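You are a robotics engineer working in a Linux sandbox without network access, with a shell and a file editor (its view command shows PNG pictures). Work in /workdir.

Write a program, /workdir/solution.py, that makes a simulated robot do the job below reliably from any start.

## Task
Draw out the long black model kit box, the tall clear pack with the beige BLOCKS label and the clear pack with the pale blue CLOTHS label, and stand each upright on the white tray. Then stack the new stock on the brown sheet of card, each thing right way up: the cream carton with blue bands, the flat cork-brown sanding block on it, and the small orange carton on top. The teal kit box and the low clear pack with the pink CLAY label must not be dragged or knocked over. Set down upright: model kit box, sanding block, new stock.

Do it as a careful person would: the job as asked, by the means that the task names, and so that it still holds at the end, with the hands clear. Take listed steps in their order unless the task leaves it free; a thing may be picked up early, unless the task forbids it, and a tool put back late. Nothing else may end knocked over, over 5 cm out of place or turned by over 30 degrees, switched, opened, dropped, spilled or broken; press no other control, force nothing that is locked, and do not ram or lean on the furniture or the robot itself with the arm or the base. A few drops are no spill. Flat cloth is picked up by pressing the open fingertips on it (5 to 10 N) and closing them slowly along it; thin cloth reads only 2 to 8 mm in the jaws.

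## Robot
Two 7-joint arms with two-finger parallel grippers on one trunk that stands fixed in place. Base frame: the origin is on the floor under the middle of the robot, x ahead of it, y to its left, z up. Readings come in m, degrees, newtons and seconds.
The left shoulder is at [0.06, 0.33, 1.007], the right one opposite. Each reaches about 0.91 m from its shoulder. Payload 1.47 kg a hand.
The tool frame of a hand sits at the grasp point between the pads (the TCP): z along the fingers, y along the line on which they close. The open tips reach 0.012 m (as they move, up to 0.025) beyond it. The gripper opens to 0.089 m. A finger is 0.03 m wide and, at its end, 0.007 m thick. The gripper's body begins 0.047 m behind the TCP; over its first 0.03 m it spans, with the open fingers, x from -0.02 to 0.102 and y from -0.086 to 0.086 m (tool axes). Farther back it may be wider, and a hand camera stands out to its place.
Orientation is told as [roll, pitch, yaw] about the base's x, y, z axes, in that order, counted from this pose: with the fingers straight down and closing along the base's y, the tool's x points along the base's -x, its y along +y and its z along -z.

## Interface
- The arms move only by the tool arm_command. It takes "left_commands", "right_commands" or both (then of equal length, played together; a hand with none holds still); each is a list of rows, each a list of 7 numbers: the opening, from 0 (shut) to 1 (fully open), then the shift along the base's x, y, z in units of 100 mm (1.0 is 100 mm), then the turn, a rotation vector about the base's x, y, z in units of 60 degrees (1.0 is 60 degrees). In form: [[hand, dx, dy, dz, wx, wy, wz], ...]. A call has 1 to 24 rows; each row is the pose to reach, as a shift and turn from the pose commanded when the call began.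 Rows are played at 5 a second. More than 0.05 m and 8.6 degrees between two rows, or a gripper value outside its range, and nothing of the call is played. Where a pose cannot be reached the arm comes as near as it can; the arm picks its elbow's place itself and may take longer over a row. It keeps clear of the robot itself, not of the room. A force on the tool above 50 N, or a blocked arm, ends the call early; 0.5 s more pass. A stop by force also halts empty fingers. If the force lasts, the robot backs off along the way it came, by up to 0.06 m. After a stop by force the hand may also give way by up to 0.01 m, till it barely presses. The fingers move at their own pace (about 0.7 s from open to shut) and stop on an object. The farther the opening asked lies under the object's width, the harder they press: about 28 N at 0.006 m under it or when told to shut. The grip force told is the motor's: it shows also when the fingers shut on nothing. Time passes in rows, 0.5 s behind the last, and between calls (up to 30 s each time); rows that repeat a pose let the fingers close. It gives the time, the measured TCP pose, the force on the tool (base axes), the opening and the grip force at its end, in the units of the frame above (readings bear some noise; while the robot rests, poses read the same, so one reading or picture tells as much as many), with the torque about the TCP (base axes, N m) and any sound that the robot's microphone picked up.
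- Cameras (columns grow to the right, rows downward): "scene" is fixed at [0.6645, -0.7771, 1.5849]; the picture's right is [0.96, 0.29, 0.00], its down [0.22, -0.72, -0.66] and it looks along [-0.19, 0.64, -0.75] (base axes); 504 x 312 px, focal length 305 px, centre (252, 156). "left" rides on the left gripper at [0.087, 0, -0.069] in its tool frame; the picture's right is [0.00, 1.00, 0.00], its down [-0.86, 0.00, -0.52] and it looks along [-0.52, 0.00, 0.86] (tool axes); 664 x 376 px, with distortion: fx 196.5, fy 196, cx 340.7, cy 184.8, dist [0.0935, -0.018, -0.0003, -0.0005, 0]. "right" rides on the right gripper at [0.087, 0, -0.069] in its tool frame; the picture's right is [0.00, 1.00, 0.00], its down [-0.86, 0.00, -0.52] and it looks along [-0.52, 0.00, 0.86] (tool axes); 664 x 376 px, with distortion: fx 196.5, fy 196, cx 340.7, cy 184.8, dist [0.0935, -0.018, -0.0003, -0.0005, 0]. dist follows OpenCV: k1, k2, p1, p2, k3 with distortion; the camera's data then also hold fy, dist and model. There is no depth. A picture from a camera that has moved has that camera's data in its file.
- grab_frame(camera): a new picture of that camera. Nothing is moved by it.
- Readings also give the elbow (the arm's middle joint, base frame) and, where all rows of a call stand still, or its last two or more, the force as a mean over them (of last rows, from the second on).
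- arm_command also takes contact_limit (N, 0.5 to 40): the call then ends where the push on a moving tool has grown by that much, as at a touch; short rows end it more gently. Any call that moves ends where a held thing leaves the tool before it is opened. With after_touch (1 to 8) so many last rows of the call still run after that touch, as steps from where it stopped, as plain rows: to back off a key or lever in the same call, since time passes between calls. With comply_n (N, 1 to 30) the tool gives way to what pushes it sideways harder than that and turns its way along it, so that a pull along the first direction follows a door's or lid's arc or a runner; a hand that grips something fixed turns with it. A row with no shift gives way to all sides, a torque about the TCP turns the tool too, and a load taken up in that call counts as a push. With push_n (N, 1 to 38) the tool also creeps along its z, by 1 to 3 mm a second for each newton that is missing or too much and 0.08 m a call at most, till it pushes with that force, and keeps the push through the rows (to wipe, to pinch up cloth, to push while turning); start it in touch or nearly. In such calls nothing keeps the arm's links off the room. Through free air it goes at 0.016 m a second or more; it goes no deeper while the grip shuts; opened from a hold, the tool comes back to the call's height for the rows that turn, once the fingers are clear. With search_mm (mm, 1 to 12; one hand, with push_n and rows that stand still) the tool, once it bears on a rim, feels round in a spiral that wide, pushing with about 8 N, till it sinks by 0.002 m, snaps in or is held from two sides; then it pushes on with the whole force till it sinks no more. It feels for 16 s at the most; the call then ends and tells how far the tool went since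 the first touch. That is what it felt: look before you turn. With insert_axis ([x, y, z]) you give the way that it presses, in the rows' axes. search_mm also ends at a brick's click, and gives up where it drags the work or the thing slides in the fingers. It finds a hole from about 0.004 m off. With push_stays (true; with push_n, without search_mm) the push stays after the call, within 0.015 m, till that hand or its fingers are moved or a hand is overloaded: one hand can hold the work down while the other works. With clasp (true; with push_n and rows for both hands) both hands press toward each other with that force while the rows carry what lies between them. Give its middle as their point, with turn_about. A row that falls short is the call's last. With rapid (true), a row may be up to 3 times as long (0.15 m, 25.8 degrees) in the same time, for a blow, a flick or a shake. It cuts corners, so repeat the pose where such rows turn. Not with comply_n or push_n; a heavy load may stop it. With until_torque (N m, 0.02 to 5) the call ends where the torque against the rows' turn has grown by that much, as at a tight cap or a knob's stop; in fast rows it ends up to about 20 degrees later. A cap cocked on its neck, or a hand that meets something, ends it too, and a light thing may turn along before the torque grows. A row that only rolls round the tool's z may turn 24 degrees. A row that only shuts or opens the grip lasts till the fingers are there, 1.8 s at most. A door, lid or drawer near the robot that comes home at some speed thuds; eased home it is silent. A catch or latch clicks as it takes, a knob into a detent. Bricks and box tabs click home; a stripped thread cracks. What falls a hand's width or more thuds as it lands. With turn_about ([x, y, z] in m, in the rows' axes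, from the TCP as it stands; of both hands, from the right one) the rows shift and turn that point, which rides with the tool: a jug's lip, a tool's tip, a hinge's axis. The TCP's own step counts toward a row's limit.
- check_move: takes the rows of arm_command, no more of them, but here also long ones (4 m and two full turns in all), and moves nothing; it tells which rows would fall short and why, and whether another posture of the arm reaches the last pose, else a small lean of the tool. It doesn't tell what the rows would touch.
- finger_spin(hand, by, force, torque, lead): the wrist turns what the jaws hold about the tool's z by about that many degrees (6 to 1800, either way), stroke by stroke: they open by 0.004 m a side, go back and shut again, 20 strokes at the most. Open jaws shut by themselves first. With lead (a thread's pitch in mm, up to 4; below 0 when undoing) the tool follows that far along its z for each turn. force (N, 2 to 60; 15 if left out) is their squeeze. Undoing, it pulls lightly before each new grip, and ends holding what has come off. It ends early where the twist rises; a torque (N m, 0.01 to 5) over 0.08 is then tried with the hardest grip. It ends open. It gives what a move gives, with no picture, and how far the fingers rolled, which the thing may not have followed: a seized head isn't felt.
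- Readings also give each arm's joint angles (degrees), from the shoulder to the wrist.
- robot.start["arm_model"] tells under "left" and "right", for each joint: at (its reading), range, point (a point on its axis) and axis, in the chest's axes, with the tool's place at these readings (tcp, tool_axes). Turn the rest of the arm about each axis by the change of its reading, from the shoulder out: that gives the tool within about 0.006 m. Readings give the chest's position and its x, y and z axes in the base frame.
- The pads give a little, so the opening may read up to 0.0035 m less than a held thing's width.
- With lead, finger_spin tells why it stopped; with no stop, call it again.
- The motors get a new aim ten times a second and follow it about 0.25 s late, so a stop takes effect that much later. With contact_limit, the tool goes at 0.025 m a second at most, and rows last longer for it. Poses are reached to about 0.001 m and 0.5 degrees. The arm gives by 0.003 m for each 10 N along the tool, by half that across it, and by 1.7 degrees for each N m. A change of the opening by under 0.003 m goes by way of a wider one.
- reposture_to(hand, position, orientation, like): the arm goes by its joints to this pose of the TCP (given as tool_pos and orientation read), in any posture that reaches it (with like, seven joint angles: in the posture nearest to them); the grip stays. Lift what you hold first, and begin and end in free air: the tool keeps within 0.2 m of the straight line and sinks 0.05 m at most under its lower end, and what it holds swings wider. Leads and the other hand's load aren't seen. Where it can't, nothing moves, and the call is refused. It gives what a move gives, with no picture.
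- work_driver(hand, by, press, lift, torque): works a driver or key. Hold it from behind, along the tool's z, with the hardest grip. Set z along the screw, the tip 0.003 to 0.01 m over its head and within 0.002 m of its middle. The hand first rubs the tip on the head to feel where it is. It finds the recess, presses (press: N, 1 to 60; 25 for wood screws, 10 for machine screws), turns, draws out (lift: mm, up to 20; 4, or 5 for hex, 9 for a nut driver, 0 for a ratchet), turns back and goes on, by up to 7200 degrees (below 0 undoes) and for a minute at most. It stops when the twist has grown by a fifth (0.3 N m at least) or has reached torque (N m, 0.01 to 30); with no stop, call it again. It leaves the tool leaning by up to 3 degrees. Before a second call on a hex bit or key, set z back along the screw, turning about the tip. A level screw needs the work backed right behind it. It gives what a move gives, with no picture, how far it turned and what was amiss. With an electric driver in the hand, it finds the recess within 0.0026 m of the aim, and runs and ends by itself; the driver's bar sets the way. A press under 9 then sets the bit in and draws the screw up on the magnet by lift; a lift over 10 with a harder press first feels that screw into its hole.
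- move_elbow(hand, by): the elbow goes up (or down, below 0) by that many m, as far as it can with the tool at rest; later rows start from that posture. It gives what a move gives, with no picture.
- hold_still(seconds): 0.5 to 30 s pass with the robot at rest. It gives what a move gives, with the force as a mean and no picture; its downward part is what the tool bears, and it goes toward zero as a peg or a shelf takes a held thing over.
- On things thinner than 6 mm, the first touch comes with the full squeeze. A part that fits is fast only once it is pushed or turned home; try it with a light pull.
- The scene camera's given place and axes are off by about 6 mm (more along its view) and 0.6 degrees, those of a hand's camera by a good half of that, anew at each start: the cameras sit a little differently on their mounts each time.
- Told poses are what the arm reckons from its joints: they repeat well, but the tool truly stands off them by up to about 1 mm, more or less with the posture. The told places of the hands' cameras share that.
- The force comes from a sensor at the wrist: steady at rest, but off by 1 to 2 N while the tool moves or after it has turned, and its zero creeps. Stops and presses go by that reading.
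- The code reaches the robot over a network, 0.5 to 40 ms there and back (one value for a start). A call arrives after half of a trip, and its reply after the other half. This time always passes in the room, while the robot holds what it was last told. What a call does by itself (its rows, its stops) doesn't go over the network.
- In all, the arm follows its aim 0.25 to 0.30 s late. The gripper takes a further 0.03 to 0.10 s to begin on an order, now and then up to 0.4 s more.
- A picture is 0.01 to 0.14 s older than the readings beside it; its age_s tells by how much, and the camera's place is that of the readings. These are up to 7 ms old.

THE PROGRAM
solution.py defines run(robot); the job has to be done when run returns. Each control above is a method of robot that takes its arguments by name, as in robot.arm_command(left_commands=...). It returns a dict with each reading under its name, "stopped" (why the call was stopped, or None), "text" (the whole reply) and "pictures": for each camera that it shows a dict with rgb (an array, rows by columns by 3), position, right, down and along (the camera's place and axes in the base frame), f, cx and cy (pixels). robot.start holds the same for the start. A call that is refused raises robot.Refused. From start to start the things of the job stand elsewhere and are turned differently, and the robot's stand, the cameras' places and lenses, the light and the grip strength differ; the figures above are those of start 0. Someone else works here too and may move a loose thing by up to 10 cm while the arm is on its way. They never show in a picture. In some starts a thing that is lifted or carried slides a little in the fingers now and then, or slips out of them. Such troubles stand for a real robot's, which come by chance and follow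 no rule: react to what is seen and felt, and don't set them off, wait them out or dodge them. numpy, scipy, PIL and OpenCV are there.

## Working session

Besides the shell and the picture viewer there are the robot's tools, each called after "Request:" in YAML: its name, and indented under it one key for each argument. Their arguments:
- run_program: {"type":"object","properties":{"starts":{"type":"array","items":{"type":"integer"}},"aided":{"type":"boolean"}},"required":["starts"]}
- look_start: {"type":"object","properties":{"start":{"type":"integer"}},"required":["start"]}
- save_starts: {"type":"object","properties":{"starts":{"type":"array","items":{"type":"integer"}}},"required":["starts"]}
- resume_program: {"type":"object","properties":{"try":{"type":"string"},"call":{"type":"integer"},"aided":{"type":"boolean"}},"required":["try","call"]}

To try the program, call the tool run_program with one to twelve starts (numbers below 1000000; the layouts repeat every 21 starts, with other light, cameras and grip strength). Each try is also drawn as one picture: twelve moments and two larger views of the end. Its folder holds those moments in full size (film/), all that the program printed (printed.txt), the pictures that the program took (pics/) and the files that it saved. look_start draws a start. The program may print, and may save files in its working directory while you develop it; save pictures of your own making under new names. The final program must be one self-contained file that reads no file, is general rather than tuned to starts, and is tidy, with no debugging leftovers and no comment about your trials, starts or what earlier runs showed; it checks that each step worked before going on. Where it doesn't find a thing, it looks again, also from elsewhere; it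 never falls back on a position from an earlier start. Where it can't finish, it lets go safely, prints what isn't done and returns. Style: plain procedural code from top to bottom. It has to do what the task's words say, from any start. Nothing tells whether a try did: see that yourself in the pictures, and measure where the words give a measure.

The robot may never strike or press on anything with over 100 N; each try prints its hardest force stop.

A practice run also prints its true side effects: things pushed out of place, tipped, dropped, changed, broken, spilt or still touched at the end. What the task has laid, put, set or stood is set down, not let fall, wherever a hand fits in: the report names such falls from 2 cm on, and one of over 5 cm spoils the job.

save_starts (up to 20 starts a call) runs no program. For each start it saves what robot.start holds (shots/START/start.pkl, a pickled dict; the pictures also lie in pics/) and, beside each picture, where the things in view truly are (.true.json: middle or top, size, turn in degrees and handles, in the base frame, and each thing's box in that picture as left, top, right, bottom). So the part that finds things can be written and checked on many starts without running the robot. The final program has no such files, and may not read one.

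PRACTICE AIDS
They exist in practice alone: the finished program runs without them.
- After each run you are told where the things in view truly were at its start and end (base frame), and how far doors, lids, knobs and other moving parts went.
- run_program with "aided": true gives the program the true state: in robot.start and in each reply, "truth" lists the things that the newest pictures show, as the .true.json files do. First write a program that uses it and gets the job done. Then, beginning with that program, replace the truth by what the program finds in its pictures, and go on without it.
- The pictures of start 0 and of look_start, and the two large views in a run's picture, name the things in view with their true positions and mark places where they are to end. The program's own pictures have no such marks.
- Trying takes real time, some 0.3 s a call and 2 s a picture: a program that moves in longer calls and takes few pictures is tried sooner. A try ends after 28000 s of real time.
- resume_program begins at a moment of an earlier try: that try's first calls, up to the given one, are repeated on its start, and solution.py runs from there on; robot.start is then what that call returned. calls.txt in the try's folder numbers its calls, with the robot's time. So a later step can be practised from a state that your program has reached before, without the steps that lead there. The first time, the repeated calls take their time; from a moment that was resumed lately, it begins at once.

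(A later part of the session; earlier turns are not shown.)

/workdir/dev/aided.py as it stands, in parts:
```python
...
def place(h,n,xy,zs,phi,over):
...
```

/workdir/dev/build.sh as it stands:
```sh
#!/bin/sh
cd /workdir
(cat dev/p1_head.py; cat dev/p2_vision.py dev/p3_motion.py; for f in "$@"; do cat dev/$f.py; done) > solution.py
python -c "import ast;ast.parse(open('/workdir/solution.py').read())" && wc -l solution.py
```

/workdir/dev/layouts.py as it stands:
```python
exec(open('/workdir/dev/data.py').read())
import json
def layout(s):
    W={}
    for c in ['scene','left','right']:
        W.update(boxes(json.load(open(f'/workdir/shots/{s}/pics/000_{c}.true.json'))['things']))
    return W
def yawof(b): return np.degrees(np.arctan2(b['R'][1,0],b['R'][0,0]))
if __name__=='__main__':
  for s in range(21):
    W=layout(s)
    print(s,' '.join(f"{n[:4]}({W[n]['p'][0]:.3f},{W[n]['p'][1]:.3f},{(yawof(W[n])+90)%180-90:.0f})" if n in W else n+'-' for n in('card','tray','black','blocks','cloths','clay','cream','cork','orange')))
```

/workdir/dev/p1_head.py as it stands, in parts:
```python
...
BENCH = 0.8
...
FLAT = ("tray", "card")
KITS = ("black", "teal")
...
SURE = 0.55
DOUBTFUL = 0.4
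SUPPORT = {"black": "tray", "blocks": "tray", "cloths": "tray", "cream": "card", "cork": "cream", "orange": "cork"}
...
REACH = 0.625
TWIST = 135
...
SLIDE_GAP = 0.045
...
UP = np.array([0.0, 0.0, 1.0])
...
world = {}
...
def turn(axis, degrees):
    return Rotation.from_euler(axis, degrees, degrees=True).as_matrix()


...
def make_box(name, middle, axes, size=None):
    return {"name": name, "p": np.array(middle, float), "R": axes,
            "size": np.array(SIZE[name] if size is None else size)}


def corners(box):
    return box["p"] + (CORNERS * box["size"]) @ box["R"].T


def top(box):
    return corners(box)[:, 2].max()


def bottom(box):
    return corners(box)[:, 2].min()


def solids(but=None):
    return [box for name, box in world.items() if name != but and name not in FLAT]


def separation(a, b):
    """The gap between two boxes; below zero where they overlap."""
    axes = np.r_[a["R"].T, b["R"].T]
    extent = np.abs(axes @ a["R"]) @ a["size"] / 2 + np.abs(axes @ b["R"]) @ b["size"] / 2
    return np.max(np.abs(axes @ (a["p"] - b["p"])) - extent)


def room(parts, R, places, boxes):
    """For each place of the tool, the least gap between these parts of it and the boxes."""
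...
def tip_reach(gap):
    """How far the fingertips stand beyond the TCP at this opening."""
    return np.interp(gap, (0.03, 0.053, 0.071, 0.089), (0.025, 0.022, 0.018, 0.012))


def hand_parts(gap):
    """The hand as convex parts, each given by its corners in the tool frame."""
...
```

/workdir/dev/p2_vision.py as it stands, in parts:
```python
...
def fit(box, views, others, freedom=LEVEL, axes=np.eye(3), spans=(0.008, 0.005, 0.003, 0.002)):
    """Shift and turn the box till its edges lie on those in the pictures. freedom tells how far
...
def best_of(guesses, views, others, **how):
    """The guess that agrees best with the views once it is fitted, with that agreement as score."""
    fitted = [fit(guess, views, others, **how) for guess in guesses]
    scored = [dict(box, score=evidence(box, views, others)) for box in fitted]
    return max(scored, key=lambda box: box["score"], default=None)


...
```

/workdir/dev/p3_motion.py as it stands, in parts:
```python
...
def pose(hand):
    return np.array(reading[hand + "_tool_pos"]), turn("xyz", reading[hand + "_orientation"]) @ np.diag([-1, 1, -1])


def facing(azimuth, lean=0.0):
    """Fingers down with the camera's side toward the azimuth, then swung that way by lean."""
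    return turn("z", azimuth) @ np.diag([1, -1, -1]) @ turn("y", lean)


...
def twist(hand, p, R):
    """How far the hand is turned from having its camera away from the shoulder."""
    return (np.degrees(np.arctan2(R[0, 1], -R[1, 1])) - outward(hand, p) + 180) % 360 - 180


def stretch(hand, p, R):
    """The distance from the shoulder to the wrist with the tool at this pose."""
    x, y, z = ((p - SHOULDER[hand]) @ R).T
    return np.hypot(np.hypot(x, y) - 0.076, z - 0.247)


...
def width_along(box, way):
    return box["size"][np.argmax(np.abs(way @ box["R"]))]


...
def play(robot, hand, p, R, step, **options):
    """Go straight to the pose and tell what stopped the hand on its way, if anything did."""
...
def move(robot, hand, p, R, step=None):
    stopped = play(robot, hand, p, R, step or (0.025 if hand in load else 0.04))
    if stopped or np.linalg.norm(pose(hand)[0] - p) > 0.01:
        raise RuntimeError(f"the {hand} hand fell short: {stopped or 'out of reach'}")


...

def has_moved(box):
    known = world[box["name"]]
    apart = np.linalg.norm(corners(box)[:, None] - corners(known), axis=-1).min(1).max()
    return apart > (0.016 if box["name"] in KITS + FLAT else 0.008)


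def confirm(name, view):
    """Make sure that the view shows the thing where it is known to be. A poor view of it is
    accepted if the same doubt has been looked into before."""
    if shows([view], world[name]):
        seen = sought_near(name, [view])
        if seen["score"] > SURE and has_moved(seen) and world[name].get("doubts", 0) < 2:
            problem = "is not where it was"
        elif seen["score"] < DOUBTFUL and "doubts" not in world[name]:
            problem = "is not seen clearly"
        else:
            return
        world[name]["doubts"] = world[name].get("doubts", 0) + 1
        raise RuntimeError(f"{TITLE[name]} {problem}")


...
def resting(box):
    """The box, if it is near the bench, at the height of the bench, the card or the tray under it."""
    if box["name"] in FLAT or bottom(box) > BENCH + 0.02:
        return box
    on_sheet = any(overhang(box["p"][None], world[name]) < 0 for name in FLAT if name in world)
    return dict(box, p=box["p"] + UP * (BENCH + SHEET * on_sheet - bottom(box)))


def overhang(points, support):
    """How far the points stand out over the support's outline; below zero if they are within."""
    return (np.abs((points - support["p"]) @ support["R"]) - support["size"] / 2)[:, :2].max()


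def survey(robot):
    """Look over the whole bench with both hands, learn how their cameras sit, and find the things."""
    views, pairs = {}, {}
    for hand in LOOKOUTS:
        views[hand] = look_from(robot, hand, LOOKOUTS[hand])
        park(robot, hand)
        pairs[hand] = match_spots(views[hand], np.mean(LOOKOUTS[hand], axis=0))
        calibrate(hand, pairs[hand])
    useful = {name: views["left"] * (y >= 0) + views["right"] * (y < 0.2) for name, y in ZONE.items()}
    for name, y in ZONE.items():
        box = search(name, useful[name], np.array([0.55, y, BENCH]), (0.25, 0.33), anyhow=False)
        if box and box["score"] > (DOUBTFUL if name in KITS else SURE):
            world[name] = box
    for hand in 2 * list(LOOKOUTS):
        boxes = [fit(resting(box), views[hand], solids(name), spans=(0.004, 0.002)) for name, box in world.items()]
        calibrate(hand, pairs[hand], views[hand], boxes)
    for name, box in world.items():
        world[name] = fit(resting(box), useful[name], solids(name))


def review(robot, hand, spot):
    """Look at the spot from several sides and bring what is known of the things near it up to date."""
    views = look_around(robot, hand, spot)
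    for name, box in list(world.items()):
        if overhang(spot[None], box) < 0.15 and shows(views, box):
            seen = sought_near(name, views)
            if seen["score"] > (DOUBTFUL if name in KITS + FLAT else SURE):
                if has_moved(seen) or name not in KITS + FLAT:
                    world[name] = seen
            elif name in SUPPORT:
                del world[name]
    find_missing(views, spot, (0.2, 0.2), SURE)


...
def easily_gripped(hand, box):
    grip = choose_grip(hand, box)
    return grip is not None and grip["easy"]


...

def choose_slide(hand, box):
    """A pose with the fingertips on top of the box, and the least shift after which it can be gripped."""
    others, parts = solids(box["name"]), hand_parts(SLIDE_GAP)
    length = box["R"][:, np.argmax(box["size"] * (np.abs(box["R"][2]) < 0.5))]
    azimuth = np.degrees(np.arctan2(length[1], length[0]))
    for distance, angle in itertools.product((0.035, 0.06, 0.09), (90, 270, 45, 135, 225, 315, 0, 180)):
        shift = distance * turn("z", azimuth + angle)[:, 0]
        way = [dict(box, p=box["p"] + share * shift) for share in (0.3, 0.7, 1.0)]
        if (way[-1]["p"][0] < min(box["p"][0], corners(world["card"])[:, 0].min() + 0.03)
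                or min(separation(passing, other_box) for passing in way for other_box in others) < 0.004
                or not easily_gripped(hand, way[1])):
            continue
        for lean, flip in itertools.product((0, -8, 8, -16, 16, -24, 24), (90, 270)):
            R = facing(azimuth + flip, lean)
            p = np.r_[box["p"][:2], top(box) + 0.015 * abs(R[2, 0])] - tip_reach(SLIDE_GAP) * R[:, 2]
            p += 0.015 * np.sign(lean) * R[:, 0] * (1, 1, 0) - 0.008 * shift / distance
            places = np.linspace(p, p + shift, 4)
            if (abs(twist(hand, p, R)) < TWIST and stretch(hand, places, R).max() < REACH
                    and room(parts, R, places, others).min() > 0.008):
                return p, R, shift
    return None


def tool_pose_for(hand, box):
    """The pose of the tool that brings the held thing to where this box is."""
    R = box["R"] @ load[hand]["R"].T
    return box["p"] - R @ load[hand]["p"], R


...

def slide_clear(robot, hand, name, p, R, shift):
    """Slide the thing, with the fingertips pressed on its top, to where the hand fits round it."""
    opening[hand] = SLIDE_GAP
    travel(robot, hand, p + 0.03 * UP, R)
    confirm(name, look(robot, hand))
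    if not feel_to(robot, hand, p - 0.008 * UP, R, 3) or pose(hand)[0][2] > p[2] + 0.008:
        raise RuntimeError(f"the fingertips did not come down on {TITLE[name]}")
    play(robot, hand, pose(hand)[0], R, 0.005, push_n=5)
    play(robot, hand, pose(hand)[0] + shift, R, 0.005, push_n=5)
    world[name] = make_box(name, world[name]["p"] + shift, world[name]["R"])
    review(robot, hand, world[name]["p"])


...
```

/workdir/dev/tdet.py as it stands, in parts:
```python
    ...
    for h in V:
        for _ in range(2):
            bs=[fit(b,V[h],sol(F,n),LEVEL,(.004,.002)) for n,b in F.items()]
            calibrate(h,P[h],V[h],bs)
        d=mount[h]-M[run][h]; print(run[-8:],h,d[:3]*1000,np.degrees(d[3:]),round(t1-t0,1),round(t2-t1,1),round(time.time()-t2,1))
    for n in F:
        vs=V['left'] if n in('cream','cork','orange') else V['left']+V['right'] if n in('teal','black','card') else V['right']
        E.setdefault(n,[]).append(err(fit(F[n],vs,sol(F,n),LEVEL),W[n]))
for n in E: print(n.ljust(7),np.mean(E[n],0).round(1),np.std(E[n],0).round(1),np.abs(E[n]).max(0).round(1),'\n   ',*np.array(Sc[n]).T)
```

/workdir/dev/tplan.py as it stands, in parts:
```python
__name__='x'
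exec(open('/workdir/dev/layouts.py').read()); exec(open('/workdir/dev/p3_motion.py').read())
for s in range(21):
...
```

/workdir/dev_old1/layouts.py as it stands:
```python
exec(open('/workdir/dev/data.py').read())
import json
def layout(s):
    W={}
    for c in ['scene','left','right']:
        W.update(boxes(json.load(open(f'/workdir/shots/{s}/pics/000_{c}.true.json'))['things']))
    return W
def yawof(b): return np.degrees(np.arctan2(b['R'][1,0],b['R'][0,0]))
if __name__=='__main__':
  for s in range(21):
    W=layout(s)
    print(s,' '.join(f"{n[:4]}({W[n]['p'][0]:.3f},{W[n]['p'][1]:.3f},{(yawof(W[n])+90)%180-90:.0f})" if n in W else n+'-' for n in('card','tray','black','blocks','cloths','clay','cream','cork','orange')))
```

Request:
run_program:
  starts: [48,69]
  aided: true

```text
start 48: the program ran to its end; ended at 106 s after 64 calls; force stops 0; side effects: none; picture: runs/008_start48/film.png
truly, at the start (base frame, m): model kit box middle [0.52, 0.072, 0.892], turned -90.0 degrees; drying tray middle [0.56, -0.261, 0.806], turned 0.0 degrees; sanding block pack middle [0.505, 0.004, 0.859], turned -90.0 degrees; cloth pack middle [0.515, -0.056, 0.844], turned -90.0 degrees; putty box middle [0.617, 0.262, 0.838], turned 169.0 degrees; cardboard sheet middle [0.55, 0.05, 0.802], turned 0.0 degrees; sanding block middle [0.617, 0.432, 0.815], turned 35.0 degrees; sanding sponge pack middle [0.578, 0.572, 0.822], turned -98.0 degrees; model kit box middle [0.58, 0.155, 0.894], turned -90.0 degrees; clay pack middle [0.52, -0.115, 0.823], turned 0.0 degrees; cockpit print middle [0.79, 0.02, 0.918], turned -90.0 degrees; support raft middle [0.45, -0.5, 0.812], turned -90.0 degrees; loaded build plate middle [0.79, 0.05, 0.856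], turned -90.0 degrees; turret print middle [0.79, 0.082, 0.921], turned -90.0 degrees
truly, at the end (base frame, m): model kit box middle [0.52, 0.072, 0.892], turned -90.0 degrees; drying tray middle [0.56, -0.261, 0.806], turned 0.0 degrees; sanding block pack middle [0.505, 0.004, 0.859], turned -90.0 degrees; cloth pack middle [0.515, -0.056, 0.844], turned -90.0 degrees; putty box middle [0.626, 0.289, 0.838], turned 171.0 degrees; cardboard sheet middle [0.55, 0.05, 0.802], turned 0.0 degrees; sanding block middle [0.599, 0.455, 0.815], turned 36.0 degrees; sanding sponge pack middle [0.58, 0.594, 0.822], turned -99.0 degrees; model kit box middle [0.58, 0.155, 0.894], turned -90.0 degrees; clay pack middle [0.52, -0.115, 0.823], turned 0.0 degrees; support raft middle [0.45, -0.5, 0.812], turned -90.0 degrees; printed hull middle [0.55, -0.55, 0.815], turned -90.0 degrees
truly, parts that move: curing chamber door turns from 0 (shut) to 115 (open) degrees: 0 at the start, 0 to 0 on the way, 0 at the end
cream 5 0.022 -24 0.005 [1.0, 1.2, 4.9] [-1.4, -0.5, 9.1] hand 32 thing 20 tilt 0
cream 9 0.022 -24 0.005 [-1.8, 1.5, 8.7] [-0.2, 1.0, 13.6] hand 33 thing 23 tilt 0
cream 9 0.022 0 0.005 [-1.1, -1.3, 8.7] [0.0, 2.1, 8.7] hand 32 thing 18 tilt 0
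cream 5 0.022 0 0.005 [-1.3, 0.4, 5.0] [0.2, 2.1, 6.0] hand 35 thing 17 tilt 0
cream 9 0.022 -24 0.002 [0.6, 2.0, 7.5] [-1.7, -5.2, 13.1] hand 27 thing 19 tilt 0
orange 8 0.016 -24 0.005 [0.8, 2.4, 7.4] [-2.1, -5.1, 12.3] hand 29 thing 22 tilt 0
cork 8 0.016 -24 0.005 [-1.5, 0.7, 7.5] [1.9, -2.5, 13.4] hand 29 thing 29 tilt 0
Not done: the black kit box on the tray; the BLOCKS pack on the tray; the CLOTHS pack on the tray; the cream c
EV cream~21mm@ cream~25mm@ cream~17mm@ cream~17mm@ cream~18mm@ orange~22mm@ cork~26mm@ cork~6mm@ | calls 64 real 192

start 69: the program crashed; ended at 91 s after 59 calls; force stops 0; side effects: none; picture: runs/008_start69/film.png
truly, at the start (base frame, m): model kit box middle [0.52, 0.072, 0.892], turned -90.0 degrees; drying tray middle [0.56, -0.261, 0.806], turned 0.0 degrees; sanding block pack middle [0.505, 0.004, 0.859], turned -90.0 degrees; cloth pack middle [0.515, -0.056, 0.844], turned -90.0 degrees; putty box middle [0.617, 0.262, 0.838], turned 169.0 degrees; cardboard sheet middle [0.55, 0.05, 0.802], turned 0.0 degrees; sanding block middle [0.617, 0.432, 0.815], turned 35.0 degrees; sanding sponge pack middle [0.578, 0.572, 0.822], turned -98.0 degrees; model kit box middle [0.58, 0.155, 0.894], turned -90.0 degrees; clay pack middle [0.52, -0.115, 0.823], turned 0.0 degrees
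truly, at the end (base frame, m): model kit box middle [0.52, 0.072, 0.892], turned -90.0 degrees; drying tray middle [0.56, -0.261, 0.806], turned 0.0 degrees; sanding block pack middle [0.505, 0.004, 0.859], turned -90.0 degrees; cloth pack middle [0.515, -0.056, 0.844], turned -90.0 degrees; putty box middle [0.628, 0.288, 0.838], turned 171.0 degrees; cardboard sheet middle [0.55, 0.05, 0.802], turned 0.0 degrees; sanding block middle [0.6, 0.456, 0.815], turned 36.0 degrees; sanding sponge pack middle [0.58, 0.597, 0.822], turned -98.0 degrees; model kit box middle [0.58, 0.155, 0.894], turned -90.0 degrees; clay pack middle [0.52, -0.115, 0.823], turned 0.0 degrees; printed cockpit middle [0.72, 0.52, 0.812], turned -90.0 degrees; printed turret middle [0.77, 0.34, 0.817], turned -70.0 degrees; support raft middle [0.81, 0.45, 0.808], turned -25.0 degrees; printed collar middle [0.72, 0.61, 0.813], turned -50.0 degrees; steel parts tray middle [0.77, 0.3, 0.81], turned -88.0 degrees; printed cockpit middle [0.77, 0.26, 0.814], turned -70.0 degrees
truly, parts that move: curing chamber door turns from 0 (shut) to 115 (open) degrees: 0 at the start, 0 to 0 on the way, 0 at the end; curing chamber start button slides from 0 (shut) to 2 (open) mm: -0 at the start, -0 to -0 on the way, -0 at the end
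cream 5 0.022 -24 0.005 [0.1, 1.0, 4.8] [-0.9, -3.6, 9.8] hand 28 thing 19 tilt 0
cream 9 0.022 -24 0.005 [-1.3, 2.2, 9.3] [-0.1, -0.9, 13.9] hand 32 thing 26 tilt 0
cream 9 0.022 0 0.005 [-1.8, 0.2, 8.8] [1.0, 3.7, 9.3] hand 32 thing 18 tilt 0
cream 5 0.022 0 0.005 [0.3, 0.7, 4.2] [0.7, 2.6, 4.8] hand 35 thing 18 tilt 0
cream 9 0.022 -24 0.002 [0.0, 1.9, 7.9] [-1.4, -4.9, 12.7] hand 27 thing 19 tilt 0
orange 8 0.016 -24 0.005 [-1.0, 1.3, 7.9] [-0.5, 0.5, 12.0] hand 33 thing 25 tilt 0
EV cream~18mm@ cream~27mm@ cream~18mm@ cream~18mm@ cream~19mm@ orange~25mm@ cork~25mm@ cork~7mm@ | calls 59 real 166
Traceback (most recent call last):
  File "solution.py", line 1163, in run
    try: _run(s)
         ~~~~^^^
  File "solution.py", line 1089, in run
    work(robot)
    ~~~~^^^^^^^
  File "solution.py", line 1181, in work
    move(robot,h,pose(h)[0]+.03*UP,R)
    ~~~~^^^^^^^^^^^^^^^^^^^^^^^^^^^^^
  File "solution.py", line 613, in move
    raise RuntimeError(f"the {hand} hand fell short: {stopped or 'out of reach'}")
RuntimeError: the left hand fell short: out of reach
```

```bash
cd /workdir && grep -E "^ +(5[3-9]|T cork|[4-9]) " runs/008_start69/log.txt | cut -c1-200
```

```text
    4 11.4 l [0.6117, 0.2358, 1.0605] [-0.2, -24.0, -100.8] F [-0.4, -0.8, 0.7] [0.13, -0.09, 0.0] g 0.0452 0.3 
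    5 12.9 l [0.6118, 0.236, 0.9228] [0.0, -23.9, -101.0] F [-0.3, -0.5, 0.2] [0.06, -0.07, -0.01] g 0.0452 0.1 
    6 14.9 l [0.6124, 0.2365, 0.9035] [0.0, -23.8, -101.0] F [0.2, -0.3, 1.1] [0.06, 0.01, -0.02] g 0.0452 0.1 stopped in row 7 (left hand): the force on the tool changed by as much as w
    7 15.9 l [0.6123, 0.2361, 0.9032] [0.2, -24.2, -101.1] F [0.2, 1.1, 4.7] [0.12, 0.14, -0.03] g 0.0456 0.7 
    8 16.8 l [0.6123, 0.2361, 0.9031] [0.2, -24.2, -101.1] F [0.1, 1.0, 4.8] [0.13, 0.13, -0.03] g 0.0456 0.8 
    9 19.0 l [0.6188, 0.2638, 0.9025] [0.1, -23.9, -101.3] F [-0.9, -3.6, 9.8] [0.01, 0.14, 0.06] g 0.0456 0.5 
    53 82.4 l [0.6292, 0.4148, 1.0608] [-0.2, -24.1, -54.8] F [0.2, 0.4, -0.2] [-0.08, 0.03, -0.02] g 0.0452 0.1 
    54 84.2 l [0.6281, 0.4153, 0.8761] [0.3, -23.7, -55.1] F [-0.3, 0.0, -0.1] [-0.01, -0.04, 0.01] g 0.0452 0.0 
    55 86.2 l [0.6286, 0.4152, 0.8575] [0.1, -24.2, -55.1] F [0.1, 0.2, 0.7] [-0.01, 0.04, -0.02] g 0.0452 0.6 stopped in row 7 (left hand): the force on the tool changed by as much as w
    56 87.2 l [0.63, 0.4153, 0.8574] [-0.1, -24.0, -54.9] F [-2.0, 1.0, 7.3] [0.06, 0.11, -0.01] g 0.0456 1.5 
    57 88.1 l [0.6302, 0.4152, 0.8574] [0.0, -24.0, -54.9] F [-1.7, 1.3, 7.5] [0.01, 0.18, -0.05] g 0.0456 0.7 
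    58 90.5 l [0.6152, 0.4391, 0.8575] [0.5, -24.5, -55.2] F [1.9, -2.8, 11.5] [-0.06, 0.04, 0.05] g 0.046 1.6 
      T cork [0.606, 0.453, 0.815] 36.0 0
    59 91.5 l [0.6108, 0.4401, 0.8773] [-0.6, -23.6, -54.7] F [-0.1, 0.0, 0.0] [0.01, 0.0, 0.0] g 0.0452 0.1 
      T cork [0.6, 0.456, 0.815] 36.0 0
```

```bash
cd /workdir && python - <<'EOF'
p=open('dev/p3_motion.py').read()
def rep(a,b):
    global p
    assert p.count(a)==1,a
    p=p.replace(a,b)
rep('''    stopped = play(robot, hand, p, R, step or (0.025 if hand in load else 0.04))
    if stopped or np.linalg.norm(pose(hand)[0] - p) > 0.01:
        raise RuntimeError(f"the {hand} hand fell short: {stopped or 'out of reach'}")
''','''    for _ in range(2):
        stopped = play(robot, hand, p, R, step or (0.025 if hand in load else 0.04))
        if stopped:
            raise RuntimeError(stopped)
        if np.linalg.norm(pose(hand)[0] - p) < 0.005:
            return
    raise RuntimeError(f"the {hand} hand fell short of its goal")
''')
rep('''elif seen["score"] < DOUBTFUL and "doubts" not in world[name]:''','''elif seen["score"] < DOUBTFUL and name not in FLAT and "doubts" not in world[name]:''')
rep('''            elif name in SUPPORT:
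                del world[name]
''','''            elif name in SUPPORT and not bears(box):
                del world[name]
''')
rep('''    for name, box in list(world.items()):
        if overhang(spot[None], box)''','''    for name, box in sorted(world.items(), key=lambda item: -top(item[1])):
        if overhang(spot[None], box)''')
rep('''def survey(robot):''','''def bears(box):
    """The things that lie on the box."""
    return [upper for upper in solids(box["name"])
            if abs(bottom(upper) - top(box)) < 0.008 and separation(dict(upper, p=upper["p"] - 0.02 * UP), box) < -0.008]


def survey(robot):''')
rep('''        if box and box["score"] > (DOUBTFUL if name in KITS else SURE):
            world[name] = box
''','''        if box and box["score"] > DOUBTFUL - 0.1:
            world[name] = box
''')
rep('''    for name, box in world.items():
        world[name] = fit(resting(box), useful[name], solids(name))
''','''    for name, box in list(world.items()):
        world[name] = best_of([resting(box)], useful[name], solids(name))
        if not convincing(world[name]):
            del world[name]
''')
rep('''if seen["score"] > (DOUBTFUL if name in KITS + FLAT else SURE):''','''if convincing(seen):''')
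rep('''def has_moved(box):''','''def convincing(box):
    return box["score"] > (DOUBTFUL if box["name"] in KITS + FLAT else SURE)


def has_moved(box):''')
rep('''    if box["name"] in FLAT or bottom(box) > BENCH + 0.02:
        return box
    on_sheet = any(overhang(box["p"][None], world[name]) < 0 for name in FLAT if name in world)
''','''    if box["name"] in FLAT or bottom(box) > BENCH + 0.02 or not all(name in world for name in FLAT):
        return box
    on_sheet = any(overhang(box["p"][None], world[name]) < 0 for name in FLAT)
''')
a=p.index('def choose_slide'); b=p.index('def tool_pose_for')
p=p[:a]+'''def choose_slide(hand, box):
    """A pose with the fingertips on top of the box, near its rear edge so that it does not tip, and a
    stroke toward the nearest place where it is easily gripped; None if there is no such place."""
    others, parts = solids(box["name"]), hand_parts(SLIDE_GAP)
    length = box["R"][:, np.argmax(box["size"] * (np.abs(box["R"][2]) < 0.5))]
    azimuth, across = np.degrees(np.arctan2(length[1], length[0])), np.cross(UP, length)
    nearest = min(box["p"][0], corners(world["card"])[:, 0].min() + 0.03)
    for distance, angle in itertools.product((0.025, 0.04, 0.06, 0.09), (90, 270, 45, 135, 225, 315, 0, 180)):
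        way = turn("z", azimuth + angle)[:, 0]
        path = [dict(box, p=box["p"] + share * distance * way) for share in (0.3, 0.7, 1.0)]
        if (path[-1]["p"][0] < nearest or any(separation(a, b) < 0.003 for a in path for b in others)
                or not easily_gripped(hand, path[-1])):
            continue
        stroke = way * min(1.4 * distance, 0.04 if top(box) - bottom(box) > 0.05 else 0.06)
        touch = np.r_[box["p"][:2], top(box)] - across * round(way @ across) * (width_along(box, across) / 2 - 0.013)
        for lean, quarter in itertools.product((0, -8, 8, -16, 16, -24, 24, -32), (90, 270)):
            R = facing(azimuth + quarter, lean)
            p = touch - R @ (-0.015 * np.sign(lean), 0, tip_reach(SLIDE_GAP))
            places = np.linspace(p, p + stroke, 4)
            if (abs(twist(hand, p, R)) < TWIST and stretch(hand, places + 0.03 * UP, R).max() < REACH
                    and room(parts, R, places, others).min() > 0.008):
                return p, R, stroke
    return None


'''+p[b:]
rep('''def slide_clear(robot, hand, name, p, R, shift):''','''def slide_clear(robot, hand, name, p, R, stroke):''')
rep('''    play(robot, hand, pose(hand)[0], R, 0.005, push_n=5)
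    play(robot, hand, pose(hand)[0] + shift, R, 0.005, push_n=5)
    world[name] = make_box(name, world[name]["p"] + shift, world[name]["R"])
''','''    play(robot, hand, pose(hand)[0], R, 0.005, push_n=7)
    play(robot, hand, pose(hand)[0] + stroke, R, 0.005, push_n=7)
    world[name] = make_box(name, world[name]["p"] + 0.7 * stroke, world[name]["R"])
''')
open('dev/p3_motion.py','w').write(p)
EOF
python dev/tplan.py | grep -o "SLIDE[^c]*"; dev/build.sh spy
```

```text
SLIDE[-5. 35.] lean-16 
SLIDE[ 6. 34.] lean-24 
SLIDE[ 5. 56.] lean-24 
SLIDE[-9. 34.] lean-24 
1184 solution.py
```

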